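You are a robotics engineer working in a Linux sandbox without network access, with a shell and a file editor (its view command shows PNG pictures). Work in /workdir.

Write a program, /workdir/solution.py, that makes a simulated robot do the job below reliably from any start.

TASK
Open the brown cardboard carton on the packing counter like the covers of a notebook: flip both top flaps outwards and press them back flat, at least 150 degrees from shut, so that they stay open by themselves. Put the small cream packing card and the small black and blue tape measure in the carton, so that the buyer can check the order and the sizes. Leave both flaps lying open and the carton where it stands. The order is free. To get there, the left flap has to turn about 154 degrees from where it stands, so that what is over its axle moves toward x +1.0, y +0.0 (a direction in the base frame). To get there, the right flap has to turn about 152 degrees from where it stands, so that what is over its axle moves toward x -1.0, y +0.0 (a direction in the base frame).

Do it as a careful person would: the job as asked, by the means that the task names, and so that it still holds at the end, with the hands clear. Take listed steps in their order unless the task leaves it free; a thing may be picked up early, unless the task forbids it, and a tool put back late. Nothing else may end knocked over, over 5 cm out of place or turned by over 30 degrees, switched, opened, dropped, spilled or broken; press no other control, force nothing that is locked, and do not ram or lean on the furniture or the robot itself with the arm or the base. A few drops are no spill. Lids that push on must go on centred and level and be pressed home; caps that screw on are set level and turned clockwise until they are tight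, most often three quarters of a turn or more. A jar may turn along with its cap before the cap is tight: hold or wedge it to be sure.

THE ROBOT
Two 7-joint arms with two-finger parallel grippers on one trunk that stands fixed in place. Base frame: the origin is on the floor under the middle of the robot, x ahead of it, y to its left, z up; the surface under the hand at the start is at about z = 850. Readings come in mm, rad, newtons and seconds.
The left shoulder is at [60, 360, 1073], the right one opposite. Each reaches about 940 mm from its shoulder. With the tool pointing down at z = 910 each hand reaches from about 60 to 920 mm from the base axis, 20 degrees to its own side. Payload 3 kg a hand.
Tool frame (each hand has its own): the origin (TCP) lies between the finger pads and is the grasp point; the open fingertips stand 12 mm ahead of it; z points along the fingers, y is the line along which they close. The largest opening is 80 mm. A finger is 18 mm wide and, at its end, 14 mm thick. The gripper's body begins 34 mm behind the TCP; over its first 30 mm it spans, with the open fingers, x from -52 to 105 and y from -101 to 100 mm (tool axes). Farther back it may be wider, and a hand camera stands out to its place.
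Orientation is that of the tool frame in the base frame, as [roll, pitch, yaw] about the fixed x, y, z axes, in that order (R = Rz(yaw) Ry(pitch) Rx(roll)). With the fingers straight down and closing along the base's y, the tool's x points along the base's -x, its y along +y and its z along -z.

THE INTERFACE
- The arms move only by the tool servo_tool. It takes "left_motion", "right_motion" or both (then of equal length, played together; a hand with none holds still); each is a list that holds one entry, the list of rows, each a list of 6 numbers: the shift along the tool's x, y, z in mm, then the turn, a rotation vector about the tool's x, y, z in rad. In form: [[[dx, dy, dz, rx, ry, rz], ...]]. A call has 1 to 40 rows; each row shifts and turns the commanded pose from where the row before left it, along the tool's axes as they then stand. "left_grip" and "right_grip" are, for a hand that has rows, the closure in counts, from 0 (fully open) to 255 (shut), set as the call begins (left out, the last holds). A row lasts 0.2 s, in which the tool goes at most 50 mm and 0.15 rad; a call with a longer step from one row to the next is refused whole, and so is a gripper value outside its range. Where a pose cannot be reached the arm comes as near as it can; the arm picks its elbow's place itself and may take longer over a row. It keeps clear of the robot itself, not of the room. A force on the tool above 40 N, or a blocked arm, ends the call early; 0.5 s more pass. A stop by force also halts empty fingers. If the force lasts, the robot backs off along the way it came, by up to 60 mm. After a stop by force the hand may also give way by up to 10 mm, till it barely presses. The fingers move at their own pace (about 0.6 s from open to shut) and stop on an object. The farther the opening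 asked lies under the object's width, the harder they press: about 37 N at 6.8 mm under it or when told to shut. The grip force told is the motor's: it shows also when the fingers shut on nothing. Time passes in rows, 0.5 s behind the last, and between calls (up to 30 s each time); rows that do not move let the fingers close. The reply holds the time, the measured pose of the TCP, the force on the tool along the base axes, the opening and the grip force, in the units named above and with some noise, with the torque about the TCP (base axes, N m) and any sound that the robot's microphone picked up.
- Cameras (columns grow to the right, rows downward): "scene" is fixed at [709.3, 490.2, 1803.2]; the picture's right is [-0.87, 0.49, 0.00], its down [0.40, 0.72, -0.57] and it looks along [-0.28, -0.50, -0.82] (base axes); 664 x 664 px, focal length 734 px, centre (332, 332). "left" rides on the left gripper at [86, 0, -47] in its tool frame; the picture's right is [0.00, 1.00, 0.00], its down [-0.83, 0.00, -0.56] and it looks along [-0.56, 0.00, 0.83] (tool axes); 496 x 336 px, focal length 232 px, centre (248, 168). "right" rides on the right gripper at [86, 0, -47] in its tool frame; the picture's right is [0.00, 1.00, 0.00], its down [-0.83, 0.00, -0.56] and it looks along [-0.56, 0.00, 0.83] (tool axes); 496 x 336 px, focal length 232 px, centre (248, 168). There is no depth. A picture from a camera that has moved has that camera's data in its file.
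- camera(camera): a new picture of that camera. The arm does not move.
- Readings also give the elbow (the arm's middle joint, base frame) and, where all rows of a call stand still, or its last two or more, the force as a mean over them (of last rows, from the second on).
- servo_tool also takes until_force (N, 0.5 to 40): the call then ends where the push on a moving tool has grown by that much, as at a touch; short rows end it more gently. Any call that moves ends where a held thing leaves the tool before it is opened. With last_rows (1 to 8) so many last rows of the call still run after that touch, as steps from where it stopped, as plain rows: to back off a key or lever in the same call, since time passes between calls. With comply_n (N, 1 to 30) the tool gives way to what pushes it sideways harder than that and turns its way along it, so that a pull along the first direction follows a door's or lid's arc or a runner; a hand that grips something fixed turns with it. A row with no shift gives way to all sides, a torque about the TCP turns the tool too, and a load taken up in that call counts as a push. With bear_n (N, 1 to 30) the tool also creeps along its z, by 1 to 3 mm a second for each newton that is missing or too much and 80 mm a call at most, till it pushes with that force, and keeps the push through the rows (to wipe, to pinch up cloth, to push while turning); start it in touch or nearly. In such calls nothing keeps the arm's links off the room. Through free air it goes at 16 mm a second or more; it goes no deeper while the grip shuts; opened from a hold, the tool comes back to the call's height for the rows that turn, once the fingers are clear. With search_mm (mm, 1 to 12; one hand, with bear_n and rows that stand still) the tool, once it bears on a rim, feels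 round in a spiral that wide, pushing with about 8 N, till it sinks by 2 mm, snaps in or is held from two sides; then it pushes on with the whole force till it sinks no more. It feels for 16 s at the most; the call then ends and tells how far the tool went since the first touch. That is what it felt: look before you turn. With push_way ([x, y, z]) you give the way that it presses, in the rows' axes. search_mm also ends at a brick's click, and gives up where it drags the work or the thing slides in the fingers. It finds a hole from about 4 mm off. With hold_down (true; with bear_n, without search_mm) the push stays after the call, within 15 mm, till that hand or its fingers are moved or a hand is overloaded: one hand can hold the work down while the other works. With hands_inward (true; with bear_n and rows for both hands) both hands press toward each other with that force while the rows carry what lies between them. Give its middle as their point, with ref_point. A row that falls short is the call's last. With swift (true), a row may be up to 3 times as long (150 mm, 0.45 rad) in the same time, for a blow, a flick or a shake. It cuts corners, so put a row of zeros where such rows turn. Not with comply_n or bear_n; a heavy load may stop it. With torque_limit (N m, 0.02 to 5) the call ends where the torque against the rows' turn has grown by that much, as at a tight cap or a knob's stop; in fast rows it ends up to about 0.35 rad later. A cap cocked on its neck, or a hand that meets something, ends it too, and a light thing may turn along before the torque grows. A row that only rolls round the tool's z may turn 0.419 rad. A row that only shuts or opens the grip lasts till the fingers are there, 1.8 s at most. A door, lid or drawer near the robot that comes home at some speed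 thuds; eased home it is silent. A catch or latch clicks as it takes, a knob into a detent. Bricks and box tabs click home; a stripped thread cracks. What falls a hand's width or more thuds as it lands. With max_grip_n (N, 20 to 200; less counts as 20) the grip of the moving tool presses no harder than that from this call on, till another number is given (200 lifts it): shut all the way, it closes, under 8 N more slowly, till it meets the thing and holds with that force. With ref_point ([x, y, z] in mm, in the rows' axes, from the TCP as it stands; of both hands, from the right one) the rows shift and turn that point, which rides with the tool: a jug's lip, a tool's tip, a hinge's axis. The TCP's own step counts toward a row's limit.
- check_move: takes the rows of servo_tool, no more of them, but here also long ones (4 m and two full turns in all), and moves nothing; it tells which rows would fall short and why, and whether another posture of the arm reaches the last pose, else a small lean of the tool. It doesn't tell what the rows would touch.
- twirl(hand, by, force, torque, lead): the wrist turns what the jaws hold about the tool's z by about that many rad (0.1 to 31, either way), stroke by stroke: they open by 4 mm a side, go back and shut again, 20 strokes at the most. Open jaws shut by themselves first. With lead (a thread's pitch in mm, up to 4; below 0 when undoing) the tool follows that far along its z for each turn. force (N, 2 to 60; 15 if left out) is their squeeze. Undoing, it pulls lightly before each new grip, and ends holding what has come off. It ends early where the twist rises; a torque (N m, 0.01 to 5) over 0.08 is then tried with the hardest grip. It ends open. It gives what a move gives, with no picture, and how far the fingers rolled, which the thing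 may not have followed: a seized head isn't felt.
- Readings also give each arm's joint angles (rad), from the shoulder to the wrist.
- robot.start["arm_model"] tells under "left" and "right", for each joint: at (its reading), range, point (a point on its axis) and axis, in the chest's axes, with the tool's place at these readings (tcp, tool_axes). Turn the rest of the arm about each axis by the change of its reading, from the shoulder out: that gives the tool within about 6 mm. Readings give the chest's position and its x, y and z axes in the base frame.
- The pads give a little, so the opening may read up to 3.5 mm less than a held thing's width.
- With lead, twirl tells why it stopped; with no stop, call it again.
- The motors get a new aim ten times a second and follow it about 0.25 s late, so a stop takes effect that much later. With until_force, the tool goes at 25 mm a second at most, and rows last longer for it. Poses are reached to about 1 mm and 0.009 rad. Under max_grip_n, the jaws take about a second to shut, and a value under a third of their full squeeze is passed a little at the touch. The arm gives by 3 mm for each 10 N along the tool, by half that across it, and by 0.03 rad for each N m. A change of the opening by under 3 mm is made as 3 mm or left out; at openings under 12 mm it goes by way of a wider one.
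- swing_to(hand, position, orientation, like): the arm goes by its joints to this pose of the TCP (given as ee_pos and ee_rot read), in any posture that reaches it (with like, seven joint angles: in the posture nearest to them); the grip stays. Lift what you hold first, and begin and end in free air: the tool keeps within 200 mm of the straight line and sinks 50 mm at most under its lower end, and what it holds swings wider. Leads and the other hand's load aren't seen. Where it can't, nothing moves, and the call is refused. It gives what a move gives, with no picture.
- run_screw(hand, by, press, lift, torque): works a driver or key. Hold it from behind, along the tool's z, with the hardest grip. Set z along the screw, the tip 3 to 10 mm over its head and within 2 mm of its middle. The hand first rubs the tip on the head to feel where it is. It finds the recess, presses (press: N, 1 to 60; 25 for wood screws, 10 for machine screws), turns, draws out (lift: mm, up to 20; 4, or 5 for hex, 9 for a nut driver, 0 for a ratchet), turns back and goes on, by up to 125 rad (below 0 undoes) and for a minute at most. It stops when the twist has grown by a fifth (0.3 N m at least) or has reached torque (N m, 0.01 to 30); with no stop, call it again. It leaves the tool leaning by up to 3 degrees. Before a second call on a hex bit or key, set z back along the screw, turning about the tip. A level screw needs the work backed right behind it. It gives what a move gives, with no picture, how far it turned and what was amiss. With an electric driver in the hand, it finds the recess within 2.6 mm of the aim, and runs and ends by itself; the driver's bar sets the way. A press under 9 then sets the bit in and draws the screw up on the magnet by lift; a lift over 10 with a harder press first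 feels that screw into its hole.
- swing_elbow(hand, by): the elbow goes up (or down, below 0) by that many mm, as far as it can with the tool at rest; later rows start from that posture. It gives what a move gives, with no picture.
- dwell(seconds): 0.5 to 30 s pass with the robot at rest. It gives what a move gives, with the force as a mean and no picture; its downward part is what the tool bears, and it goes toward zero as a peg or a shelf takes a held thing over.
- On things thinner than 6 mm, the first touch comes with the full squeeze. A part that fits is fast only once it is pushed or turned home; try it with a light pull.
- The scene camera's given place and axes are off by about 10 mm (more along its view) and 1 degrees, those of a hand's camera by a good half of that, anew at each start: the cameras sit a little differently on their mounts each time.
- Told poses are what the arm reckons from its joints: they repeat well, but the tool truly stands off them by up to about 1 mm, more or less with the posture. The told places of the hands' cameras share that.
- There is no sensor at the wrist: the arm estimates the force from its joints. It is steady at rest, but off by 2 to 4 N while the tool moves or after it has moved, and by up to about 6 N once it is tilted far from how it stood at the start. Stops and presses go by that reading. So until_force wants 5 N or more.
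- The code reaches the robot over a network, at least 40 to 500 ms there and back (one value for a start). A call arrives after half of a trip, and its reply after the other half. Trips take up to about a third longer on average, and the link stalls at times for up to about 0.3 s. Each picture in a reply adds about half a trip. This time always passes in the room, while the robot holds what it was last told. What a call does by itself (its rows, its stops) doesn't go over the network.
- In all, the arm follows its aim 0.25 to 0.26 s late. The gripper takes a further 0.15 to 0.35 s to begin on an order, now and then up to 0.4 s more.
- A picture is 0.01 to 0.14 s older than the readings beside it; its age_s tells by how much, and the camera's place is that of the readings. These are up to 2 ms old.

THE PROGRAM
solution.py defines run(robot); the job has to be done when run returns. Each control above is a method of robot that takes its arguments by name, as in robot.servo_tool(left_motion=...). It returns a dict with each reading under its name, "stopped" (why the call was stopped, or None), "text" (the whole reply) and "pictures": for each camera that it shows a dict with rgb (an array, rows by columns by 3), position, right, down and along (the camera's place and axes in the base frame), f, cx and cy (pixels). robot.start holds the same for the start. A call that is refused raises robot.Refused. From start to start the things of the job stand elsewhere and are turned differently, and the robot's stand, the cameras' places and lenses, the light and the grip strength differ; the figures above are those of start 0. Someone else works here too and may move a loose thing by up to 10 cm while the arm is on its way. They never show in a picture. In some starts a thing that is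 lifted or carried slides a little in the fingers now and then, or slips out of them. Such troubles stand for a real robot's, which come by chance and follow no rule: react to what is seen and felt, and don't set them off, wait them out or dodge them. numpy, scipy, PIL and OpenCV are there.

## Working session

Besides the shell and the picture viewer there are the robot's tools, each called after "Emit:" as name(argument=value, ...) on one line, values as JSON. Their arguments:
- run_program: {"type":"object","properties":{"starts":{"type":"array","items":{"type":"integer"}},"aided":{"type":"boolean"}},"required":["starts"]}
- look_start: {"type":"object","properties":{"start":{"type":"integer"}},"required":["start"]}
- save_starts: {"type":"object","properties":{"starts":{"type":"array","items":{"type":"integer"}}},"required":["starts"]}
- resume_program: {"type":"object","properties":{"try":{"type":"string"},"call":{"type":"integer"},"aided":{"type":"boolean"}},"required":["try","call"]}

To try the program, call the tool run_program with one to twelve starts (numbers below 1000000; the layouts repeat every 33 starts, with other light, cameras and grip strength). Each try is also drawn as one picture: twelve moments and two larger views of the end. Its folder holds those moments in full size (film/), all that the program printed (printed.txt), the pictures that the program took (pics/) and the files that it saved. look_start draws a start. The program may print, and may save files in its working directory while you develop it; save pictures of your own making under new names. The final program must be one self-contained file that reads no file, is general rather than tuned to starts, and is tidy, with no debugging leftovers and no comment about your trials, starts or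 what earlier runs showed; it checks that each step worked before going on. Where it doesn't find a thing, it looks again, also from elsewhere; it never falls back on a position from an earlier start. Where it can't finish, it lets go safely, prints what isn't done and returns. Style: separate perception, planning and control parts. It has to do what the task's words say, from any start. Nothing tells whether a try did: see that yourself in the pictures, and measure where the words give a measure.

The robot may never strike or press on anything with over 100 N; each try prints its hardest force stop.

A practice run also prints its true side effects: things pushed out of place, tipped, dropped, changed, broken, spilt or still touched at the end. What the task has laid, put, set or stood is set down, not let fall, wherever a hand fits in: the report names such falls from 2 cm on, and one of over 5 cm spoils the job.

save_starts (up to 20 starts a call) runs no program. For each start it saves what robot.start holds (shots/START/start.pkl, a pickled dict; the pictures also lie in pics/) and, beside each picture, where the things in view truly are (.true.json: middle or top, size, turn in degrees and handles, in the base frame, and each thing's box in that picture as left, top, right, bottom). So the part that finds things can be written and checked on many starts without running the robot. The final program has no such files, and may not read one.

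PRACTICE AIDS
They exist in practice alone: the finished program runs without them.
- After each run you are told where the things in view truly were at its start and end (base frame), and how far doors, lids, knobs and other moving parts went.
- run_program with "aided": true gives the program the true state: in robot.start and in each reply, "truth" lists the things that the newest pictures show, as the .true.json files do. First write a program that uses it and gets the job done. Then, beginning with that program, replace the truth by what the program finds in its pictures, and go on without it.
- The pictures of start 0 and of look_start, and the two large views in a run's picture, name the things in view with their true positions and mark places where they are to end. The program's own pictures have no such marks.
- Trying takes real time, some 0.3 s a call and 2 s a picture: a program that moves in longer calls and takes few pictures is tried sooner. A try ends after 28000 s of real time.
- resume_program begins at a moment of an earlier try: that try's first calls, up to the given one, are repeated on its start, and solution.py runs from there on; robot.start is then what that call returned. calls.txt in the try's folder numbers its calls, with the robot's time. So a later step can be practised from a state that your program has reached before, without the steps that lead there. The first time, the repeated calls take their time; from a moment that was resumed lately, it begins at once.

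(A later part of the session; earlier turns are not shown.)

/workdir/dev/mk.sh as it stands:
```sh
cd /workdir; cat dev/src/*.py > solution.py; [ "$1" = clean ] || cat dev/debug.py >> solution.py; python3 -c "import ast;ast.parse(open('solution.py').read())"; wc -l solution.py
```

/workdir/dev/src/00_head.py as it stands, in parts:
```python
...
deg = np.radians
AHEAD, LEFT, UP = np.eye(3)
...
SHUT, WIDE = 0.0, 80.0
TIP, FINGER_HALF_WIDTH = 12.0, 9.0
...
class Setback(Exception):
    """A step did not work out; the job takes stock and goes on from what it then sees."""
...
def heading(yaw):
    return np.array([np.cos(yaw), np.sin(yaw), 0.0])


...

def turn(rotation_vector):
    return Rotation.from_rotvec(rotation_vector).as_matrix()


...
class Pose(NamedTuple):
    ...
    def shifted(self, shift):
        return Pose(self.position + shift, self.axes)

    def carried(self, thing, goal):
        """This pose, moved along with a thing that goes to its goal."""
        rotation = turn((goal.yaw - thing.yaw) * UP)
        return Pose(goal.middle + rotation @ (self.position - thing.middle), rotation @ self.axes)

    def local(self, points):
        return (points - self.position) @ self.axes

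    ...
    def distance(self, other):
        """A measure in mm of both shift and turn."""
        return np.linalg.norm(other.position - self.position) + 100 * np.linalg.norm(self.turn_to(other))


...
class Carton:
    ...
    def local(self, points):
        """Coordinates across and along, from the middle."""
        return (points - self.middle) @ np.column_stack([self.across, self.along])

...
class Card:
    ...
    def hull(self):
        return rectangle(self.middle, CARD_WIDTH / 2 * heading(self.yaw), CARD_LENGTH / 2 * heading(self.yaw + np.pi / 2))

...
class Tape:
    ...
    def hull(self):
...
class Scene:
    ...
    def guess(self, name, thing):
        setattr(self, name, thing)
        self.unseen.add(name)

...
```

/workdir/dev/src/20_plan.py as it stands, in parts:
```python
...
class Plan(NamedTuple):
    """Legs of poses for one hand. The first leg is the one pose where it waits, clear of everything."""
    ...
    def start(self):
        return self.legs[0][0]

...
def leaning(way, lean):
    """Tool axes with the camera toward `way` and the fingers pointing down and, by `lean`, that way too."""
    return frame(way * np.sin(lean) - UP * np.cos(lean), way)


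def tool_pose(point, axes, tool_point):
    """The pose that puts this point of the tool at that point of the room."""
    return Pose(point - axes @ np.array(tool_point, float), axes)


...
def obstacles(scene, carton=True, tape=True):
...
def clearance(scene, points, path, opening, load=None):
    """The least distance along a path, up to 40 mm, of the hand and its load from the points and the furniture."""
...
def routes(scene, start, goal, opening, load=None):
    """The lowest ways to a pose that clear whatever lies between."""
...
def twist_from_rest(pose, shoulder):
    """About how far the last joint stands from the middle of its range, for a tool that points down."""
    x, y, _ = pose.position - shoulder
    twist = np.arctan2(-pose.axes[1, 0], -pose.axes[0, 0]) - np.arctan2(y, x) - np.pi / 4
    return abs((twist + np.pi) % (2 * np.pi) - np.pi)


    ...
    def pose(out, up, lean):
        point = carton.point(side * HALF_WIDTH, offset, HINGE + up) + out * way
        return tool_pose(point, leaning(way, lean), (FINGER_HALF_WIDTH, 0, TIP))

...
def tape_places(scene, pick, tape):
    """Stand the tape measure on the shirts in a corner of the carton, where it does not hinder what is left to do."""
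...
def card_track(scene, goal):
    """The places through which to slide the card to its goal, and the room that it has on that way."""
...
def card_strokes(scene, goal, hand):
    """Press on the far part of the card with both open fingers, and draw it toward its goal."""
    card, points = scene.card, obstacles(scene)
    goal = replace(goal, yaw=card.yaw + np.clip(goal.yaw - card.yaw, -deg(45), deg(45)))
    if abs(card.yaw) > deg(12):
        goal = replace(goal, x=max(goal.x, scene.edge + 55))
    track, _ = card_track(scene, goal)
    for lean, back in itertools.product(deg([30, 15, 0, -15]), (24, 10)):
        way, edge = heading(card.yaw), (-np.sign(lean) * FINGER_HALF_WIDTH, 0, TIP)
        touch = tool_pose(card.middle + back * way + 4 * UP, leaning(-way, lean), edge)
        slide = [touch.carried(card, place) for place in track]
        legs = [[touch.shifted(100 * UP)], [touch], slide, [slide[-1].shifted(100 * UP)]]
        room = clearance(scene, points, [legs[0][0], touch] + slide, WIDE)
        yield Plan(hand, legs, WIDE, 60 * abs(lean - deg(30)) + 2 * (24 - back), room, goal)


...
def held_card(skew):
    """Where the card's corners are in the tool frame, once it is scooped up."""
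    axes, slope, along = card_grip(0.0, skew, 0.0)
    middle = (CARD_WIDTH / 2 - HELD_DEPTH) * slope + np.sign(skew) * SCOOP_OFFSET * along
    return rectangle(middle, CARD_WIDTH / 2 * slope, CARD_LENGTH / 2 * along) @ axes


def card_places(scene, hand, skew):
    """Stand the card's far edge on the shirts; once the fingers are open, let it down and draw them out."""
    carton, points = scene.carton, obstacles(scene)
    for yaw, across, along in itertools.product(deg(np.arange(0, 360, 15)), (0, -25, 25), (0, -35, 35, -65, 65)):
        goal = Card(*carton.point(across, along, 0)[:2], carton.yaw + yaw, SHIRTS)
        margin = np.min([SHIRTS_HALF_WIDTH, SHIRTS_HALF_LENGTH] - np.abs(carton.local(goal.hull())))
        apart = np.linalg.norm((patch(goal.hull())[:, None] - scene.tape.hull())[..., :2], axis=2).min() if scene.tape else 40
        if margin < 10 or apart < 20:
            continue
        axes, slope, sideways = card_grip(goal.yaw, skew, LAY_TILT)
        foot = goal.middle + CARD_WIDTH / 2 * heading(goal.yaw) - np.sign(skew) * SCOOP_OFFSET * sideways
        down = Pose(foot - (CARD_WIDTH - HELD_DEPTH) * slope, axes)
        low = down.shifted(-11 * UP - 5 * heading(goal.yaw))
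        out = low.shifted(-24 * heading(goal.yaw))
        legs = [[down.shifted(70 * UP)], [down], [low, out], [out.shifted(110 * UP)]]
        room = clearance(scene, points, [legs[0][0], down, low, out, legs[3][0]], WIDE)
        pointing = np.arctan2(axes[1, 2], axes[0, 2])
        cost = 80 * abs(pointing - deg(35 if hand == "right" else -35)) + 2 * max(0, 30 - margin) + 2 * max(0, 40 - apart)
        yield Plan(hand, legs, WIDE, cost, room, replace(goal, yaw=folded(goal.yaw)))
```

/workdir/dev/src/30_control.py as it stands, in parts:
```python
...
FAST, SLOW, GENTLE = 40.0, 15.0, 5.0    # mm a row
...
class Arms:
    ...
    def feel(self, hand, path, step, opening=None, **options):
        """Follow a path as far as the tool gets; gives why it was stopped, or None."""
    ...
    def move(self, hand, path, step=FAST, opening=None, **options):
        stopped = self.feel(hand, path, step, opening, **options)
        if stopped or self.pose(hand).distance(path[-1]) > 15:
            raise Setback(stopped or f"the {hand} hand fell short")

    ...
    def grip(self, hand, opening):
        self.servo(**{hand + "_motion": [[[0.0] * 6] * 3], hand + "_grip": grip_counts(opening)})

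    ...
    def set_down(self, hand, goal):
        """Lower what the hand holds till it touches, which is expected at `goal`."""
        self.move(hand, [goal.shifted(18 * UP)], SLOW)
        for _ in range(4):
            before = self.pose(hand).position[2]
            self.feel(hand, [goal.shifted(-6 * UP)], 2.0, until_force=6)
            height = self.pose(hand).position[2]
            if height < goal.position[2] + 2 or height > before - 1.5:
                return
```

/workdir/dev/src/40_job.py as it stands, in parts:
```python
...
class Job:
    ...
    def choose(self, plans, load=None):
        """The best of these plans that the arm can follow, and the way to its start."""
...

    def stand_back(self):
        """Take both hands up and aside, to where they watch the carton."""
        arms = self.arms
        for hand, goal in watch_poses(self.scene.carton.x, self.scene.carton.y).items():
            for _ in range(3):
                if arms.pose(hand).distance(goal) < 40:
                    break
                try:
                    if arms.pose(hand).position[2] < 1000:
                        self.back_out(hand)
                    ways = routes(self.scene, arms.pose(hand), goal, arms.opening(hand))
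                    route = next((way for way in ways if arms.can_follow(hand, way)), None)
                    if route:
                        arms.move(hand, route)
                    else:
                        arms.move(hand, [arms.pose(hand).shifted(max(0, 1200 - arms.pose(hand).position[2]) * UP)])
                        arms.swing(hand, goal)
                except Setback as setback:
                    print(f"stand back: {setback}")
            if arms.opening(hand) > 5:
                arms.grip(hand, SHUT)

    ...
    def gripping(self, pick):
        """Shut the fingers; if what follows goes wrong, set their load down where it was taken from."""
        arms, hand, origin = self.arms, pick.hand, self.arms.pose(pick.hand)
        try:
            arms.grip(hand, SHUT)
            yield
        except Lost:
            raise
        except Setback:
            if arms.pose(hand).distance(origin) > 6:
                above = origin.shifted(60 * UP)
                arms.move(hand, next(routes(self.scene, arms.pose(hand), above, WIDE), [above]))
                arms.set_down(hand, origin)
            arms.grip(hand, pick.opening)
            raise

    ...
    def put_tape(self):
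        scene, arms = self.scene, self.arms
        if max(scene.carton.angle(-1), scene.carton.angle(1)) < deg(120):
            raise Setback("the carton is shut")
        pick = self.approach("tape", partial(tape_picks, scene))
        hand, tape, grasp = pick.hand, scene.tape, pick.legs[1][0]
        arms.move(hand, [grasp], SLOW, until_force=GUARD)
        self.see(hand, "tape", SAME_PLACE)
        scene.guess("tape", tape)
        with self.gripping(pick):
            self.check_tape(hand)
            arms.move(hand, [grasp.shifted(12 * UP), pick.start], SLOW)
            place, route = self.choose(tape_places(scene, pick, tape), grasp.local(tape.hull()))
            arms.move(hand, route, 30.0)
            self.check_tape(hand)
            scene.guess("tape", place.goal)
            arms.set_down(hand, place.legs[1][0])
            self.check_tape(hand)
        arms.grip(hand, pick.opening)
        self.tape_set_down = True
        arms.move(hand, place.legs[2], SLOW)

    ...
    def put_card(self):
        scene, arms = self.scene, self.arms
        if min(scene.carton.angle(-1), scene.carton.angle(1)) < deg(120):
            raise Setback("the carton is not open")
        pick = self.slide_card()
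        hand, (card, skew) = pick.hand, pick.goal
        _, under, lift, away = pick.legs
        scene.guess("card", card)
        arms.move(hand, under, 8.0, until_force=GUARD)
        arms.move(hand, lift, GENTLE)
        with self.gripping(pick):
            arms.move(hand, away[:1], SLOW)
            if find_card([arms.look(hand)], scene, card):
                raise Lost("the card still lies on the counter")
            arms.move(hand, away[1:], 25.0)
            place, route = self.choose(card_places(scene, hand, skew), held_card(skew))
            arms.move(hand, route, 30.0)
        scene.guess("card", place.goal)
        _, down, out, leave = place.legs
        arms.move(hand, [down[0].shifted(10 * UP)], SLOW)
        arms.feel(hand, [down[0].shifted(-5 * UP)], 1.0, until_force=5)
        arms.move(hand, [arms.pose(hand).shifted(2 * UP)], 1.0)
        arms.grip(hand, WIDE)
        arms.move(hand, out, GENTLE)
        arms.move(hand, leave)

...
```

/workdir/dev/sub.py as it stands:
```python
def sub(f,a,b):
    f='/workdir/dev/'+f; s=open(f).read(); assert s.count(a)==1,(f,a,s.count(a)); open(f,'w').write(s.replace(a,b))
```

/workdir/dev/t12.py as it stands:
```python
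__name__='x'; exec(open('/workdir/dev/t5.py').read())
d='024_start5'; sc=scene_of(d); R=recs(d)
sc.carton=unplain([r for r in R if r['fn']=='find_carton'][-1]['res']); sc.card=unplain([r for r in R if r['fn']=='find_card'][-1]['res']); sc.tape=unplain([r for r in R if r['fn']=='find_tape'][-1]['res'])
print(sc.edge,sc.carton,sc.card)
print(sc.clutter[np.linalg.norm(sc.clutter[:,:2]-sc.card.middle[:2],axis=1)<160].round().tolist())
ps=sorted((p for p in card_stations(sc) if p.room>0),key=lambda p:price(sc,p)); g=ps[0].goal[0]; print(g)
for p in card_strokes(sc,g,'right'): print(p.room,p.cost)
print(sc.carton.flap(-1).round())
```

View /workdir/runs/024_start5/film.png

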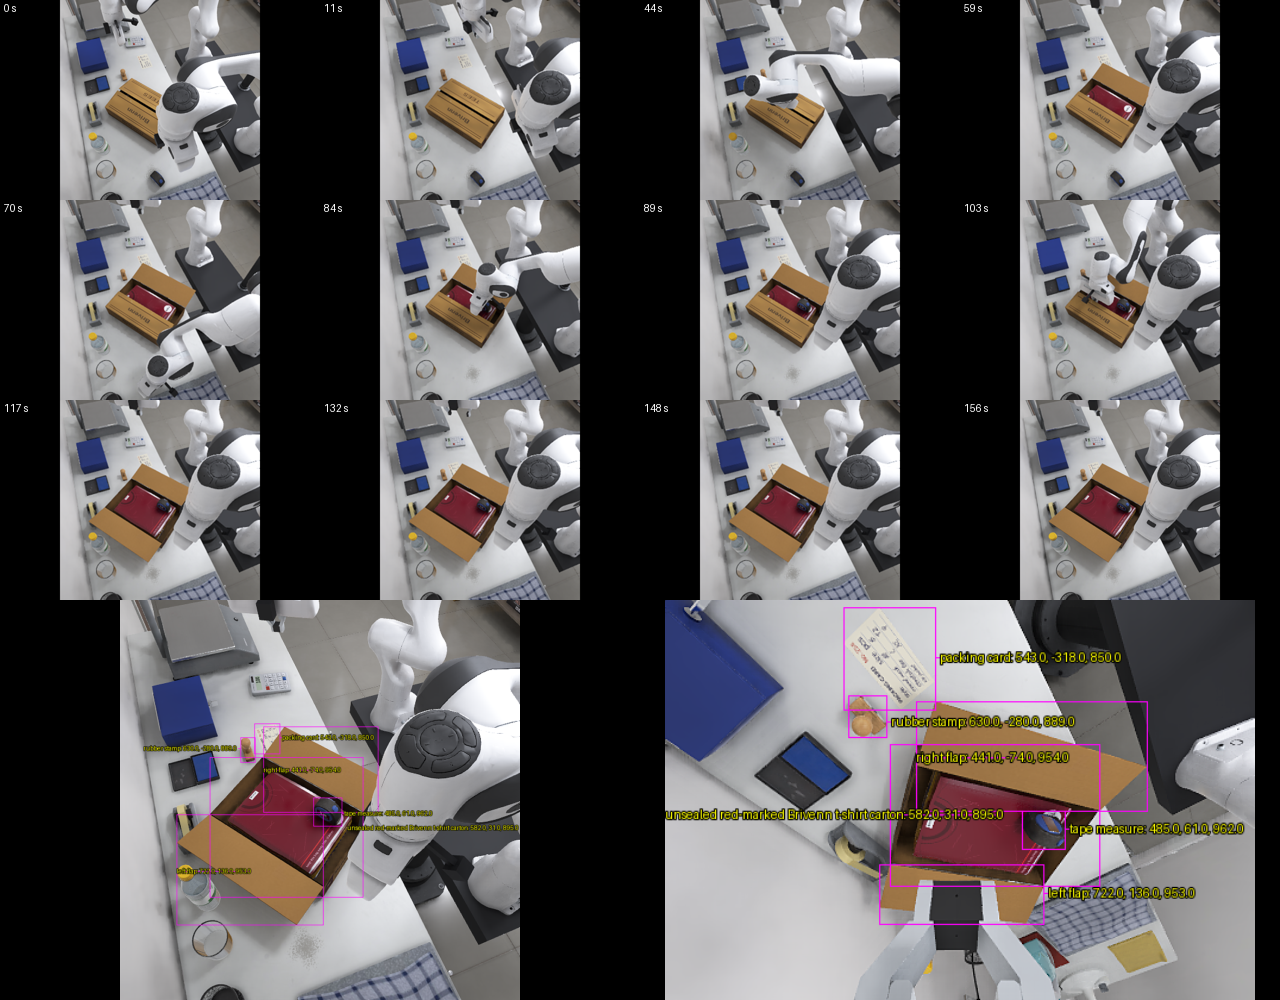

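```bash
cd /workdir/dev; cp -r src old/src_024; cat sub.py; python3 - <<'EOF'
from sub import sub
sub('src/20_plan.py','''    """Press on the far part of the card with both open fingers, and draw it toward its goal."""
    card, points = scene.card, obstacles(scene)
    goal = replace(goal, yaw=card.yaw + np.clip(goal.yaw - card.yaw, -deg(45), deg(45)))
    if abs(card.yaw) > deg(12):
        goal = replace(goal, x=max(goal.x, scene.edge + 55))
    track, _ = card_track(scene, goal)
    for lean, back in itertools.product(deg([30, 15, 0, -15]), (24, 10)):
        way, edge = heading(card.yaw), (-np.sign(lean) * FINGER_HALF_WIDTH, 0, TIP)
        touch = tool_pose(card.middle + back * way + 4 * UP, leaning(-way, lean), edge)
        slide = [touch.carried(card, place) for place in track]
        legs = [[touch.shifted(100 * UP)], [touch], slide, [slide[-1].shifted(100 * UP)]]
        room = clearance(scene, points, [legs[0][0], touch] + slide, WIDE)
        yield Plan(hand, legs, WIDE, 60 * abs(lean - deg(30)) + 2 * (24 - back), room, goal)
''','''    """Press on the card with both fingertips, and draw it toward its goal.

    It goes over the edge only if it lies square, under fingers that are wide apart on its far part.
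    The other holds are for getting it out of a tight place.
    """
    card, points = scene.card, obstacles(scene)
    goal = replace(goal, yaw=card.yaw + np.clip(goal.yaw - card.yaw, -deg(45), deg(45)))
    near_edge = replace(goal, x=max(goal.x, scene.edge + 55))
    square = abs(card.yaw) < deg(12)
    wide_holds = [(back, 0, 0, 2 * (24 - back)) for back in (24, 10)]
    narrow_holds = [(0, aside, twist, 250 + 30 * abs(twist))
                    for aside, twist in itertools.product((0, 30, -30), deg([0, 45, -45, 90, -90, 135, -135]))]
    for opening, holds, end in ((WIDE, wide_holds, goal if square else near_edge), (26.0, narrow_holds, near_edge)):
        track, _ = card_track(scene, end)
        for (back, aside, twist, cost), lean in itertools.product(holds, deg([30, 15, 0, -15])):
            spot = card.middle + back * heading(card.yaw) + aside * heading(card.yaw + np.pi / 2) + 4 * UP
            touch = tool_pose(spot, leaning(-heading(card.yaw + twist), lean), (-np.sign(lean) * FINGER_HALF_WIDTH, 0, TIP))
            slide = [touch.carried(card, place) for place in track]
            legs = [[touch.shifted(100 * UP)], [touch], slide, [slide[-1].shifted(100 * UP)]]
            room = clearance(scene, points, [legs[0][0], touch] + slide, opening)
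            yield Plan(hand, legs, opening, cost + 60 * abs(lean - deg(30)), room, end)
''')
sub('src/20_plan.py','''    """Stand the card's far edge on the shirts; once the fingers are open, let it down and draw them out."""''',
'''    """Stand the card's far edge on the shirts; once the fingers are open, let it down and draw them out.

    The wrist stays bent to the side to which it was bent for the scoop: a straight wrist runs into its stops.
    """''')
sub('src/20_plan.py','''        pointing = np.arctan2(axes[1, 2], axes[0, 2])
        cost = 80 * abs(pointing - deg(35 if hand == "right" else -35)) + 2 * max(0, 30 - margin) + 2 * max(0, 40 - apart)
''','''        bend = np.sign(skew) * yaw_between(down.position - scene.shoulders[hand], axes[:, 2])
        cost = 60 * abs(bend - deg(50)) + 300 * max(0, deg(30) - bend) + 2 * max(0, 30 - margin) + 2 * max(0, 40 - apart)
''')
sub('src/20_plan.py','''    x, y, _ = pose.position - shoulder
    twist = np.arctan2(-pose.axes[1, 0], -pose.axes[0, 0]) - np.arctan2(y, x) - np.pi / 4
    return abs((twist + np.pi) % (2 * np.pi) - np.pi)
''','''    return abs(yaw_between(turn(np.pi / 4 * UP) @ (pose.position - shoulder), -pose.axes[:, 0]))
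''')
sub('src/00_head.py','''def turn(rotation_vector):''','''def yaw_between(a, b):
    """The turn about the upright from one direction to another, seen from above."""
    return np.arctan2(np.cross(a, b)[2], a[:2] @ b[:2])


def turn(rotation_vector):''')
sub('src/40_job.py','''    def stand_back(self):''','''    def carry(self, plans, load):
        """Take a load to just above the best of these places that the arm does get to; gives that plan."""
        plans = list(plans)
        for _ in range(3):
            place, route = self.choose(plans, load)
            try:
                self.arms.move(place.hand, route, 30.0)
                self.arms.move(place.hand, [place.legs[1][0].shifted(20 * UP)], SLOW)
                return place
            except Lost:
                raise
            except Setback as setback:
                print(f"carry: {setback}")
                plans = [plan for plan in plans if plan.start.distance(place.start) > 60]
        raise Setback("no place in the carton was reached")

    def stand_back(self):''')
sub('src/40_job.py','''            place, route = self.choose(tape_places(scene, pick, tape), grasp.local(tape.hull()))
            arms.move(hand, route, 30.0)
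''','''            place = self.carry(tape_places(scene, pick, tape), grasp.local(tape.hull()))
''')
sub('src/40_job.py','''            place, route = self.choose(card_places(scene, hand, skew), held_card(skew))
            arms.move(hand, route, 30.0)
        scene.guess("card", place.goal)
        _, down, out, leave = place.legs
        arms.move(hand, [down[0].shifted(10 * UP)], SLOW)
        arms.feel(hand, [down[0].shifted(-5 * UP)], 1.0, until_force=5)
        arms.move(hand, [arms.pose(hand).shifted(2 * UP)], 1.0)
        arms.grip(hand, WIDE)
''','''            place = self.carry(card_places(scene, hand, skew), held_card(skew))
        scene.guess("card", place.goal)
        _, (down,), out, leave = place.legs
        arms.feel(hand, [down.shifted(-5 * UP)], 1.0, until_force=5)
        arms.move(hand, [arms.pose(hand).shifted(6 * UP)], 2.0)     # a card that bears on the shirts would spring away
        arms.grip(hand, WIDE)
''')
sub('src/30_control.py','''        """Lower what the hand holds till it touches, which is expected at `goal`."""
        self.move(hand, [goal.shifted(18 * UP)], SLOW)
''','''        """Lower what the hand holds till it touches, which is expected at `goal`, a little below."""
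''')
sub('src/40_job.py','''                arms.move(hand, next(routes(self.scene, arms.pose(hand), above, WIDE), [above]))
''','''                arms.move(hand, next(routes(self.scene, arms.pose(hand), above, WIDE), [above]))
                arms.move(hand, [origin.shifted(20 * UP)], SLOW)
''')
EOF
cd ..; sh dev/mk.sh; python3 dev/t12.py | tail -100 | awk '$1>0' | head -30
```

```text
def sub(f,a,b):
    f='/workdir/dev/'+f; s=open(f).read(); assert s.count(a)==1,(f,a,s.count(a)); open(f,'w').write(s.replace(a,b))
1628 solution.py
344.50815013828196 Carton(x=np.float64(579.528367377001), y=np.float64(30.25862389861438), yaw=np.float64(0.6453712568141431), plus_angle=np.float64(2.900881430501207), minus_angle=np.float64(2.911441936077812)) Card(x=np.float64(542.9719000678767), y=np.float64(-317.4946192939569), yaw=np.float64(0.02167927346428078), level=850.0)
[[600.0, -300.0, 866.0], [600.0, -288.0, 866.0], [600.0, -276.0, 866.0], [600.0, -264.0, 866.0], [612.0, -276.0, 874.0], [612.0, -264.0, 874.0], [612.0, -312.0, 866.0], [612.0, -300.0, 866.0], [612.0, -288.0, 874.0], [612.0, -252.0, 866.0], [624.0, -312.0, 866.0], [624.0, -300.0, 866.0], [624.0, -288.0, 922.0], [624.0, -288.0, 897.0], [624.0, -288.0, 872.0], [624.0, -276.0, 922.0], [624.0, -276.0, 897.0], [624.0, -276.0, 872.0], [624.0, -264.0, 906.0], [624.0, -264.0, 881.0], [624.0, -264.0, 856.0], [624.0, -324.0, 866.0], [636.0, -312.0, 866.0], [636.0, -300.0, 866.0], [648.0, -312.0, 866.0], [648.0, -300.0, 866.0], [636.0, -276.0, 922.0], [636.0, -276.0, 897.0], [636.0, -276.0, 872.0], [636.0, -264.0, 914.0], [636.0, -264.0, 889.0], [636.0, -264.0, 864.0], [648.0, -264.0, 914.0], [648.0, -264.0, 889.0], [648.0, -264.0, 864.0], [636.0, -288.0, 922.0], [636.0, -288.0, 897.0], [636.0, -288.0, 872.0], [648.0, -288.0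, 922.0], [648.0, -288.0, 897.0], [648.0, -288.0, 872.0], [648.0, -276.0, 922.0], [648.0, -276.0, 897.0], [648.0, -276.0, 872.0], [660.0, -288.0, 914.0], [660.0, -288.0, 889.0], [660.0, -288.0, 864.0], [660.0, -276.0, 914.0], [660.0, -276.0, 889.0], [660.0, -276.0, 864.0]]
Card(x=np.float64(351.50815013828196), y=np.float64(-443.4946192939569), yaw=0.0, level=850.0)
4.770391746031812 320.68583470577033
1.5265486332246674 304.97787143782136
0.4299384259542762 320.68583470577033
12.200804621490946 344.2477796076938
2.697044941907193 297.1238898038469
0.4299384259542762 336.3937979737193
1.5265486332246532 352.10176124166827
17.46583970644901 320.68583470577033
4.770391746031823 336.3937979737193
0.49077341738832203 352.10176124166827
5.849299323250958 367.80972450961724
8.00184181746443 265.70796326794897
6.36040142042395 281.41592653589794
4.721353694101509 289.2699081698724
10.291209103783054 304.97787143782136
12.80055083777102 320.68583470577033
4.495681151149306 320.68583470577033
16.300101645034218 328.53981633974485
8.758957915238826 344.2477796076938
18.685058833897656 297.1238898038469
5.139057751234616 312.8318530717959
0.7474587124302445 328.53981633974485
4.495681151149302 336.3937979737193
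11.47973750976872 320.68583470577033
12.800550837771011 336.3937979737193
[[ 595. -187.  941.]
 [ 506. -254.  967.]
```

```bash
cd /workdir/dev; python3 - <<'EOF'
from sub import sub
sub('src/20_plan.py','''    square = abs(card.yaw) < deg(12)
    wide_holds = [(back, 0, 0, 2 * (24 - back)) for back in (24, 10)]
    narrow_holds = [(0, aside, twist, 250 + 30 * abs(twist))
                    for aside, twist in itertools.product((0, 30, -30), deg([0, 45, -45, 90, -90, 135, -135]))]
    for opening, holds, end in ((WIDE, wide_holds, goal if square else near_edge), (26.0, narrow_holds, near_edge)):
''','''    kinds = [(WIDE, goal if abs(card.yaw) < deg(12) else near_edge, [(24, 0, 0, 0), (10, 0, 0, 28)])]
    if np.linalg.norm(card.middle - near_edge.middle) > 30 and card.x > scene.edge + 45:
        kinds.append((26.0, near_edge, [(0, aside, twist, 140 + 30 * abs(twist))
                                        for aside in (0, 30, -30) for twist in deg(np.arange(-135, 136, 45))]))
    for opening, end, holds in kinds:
''')
EOF
cd ..; sh dev/mk.sh
```

```text
1628 solution.py
```

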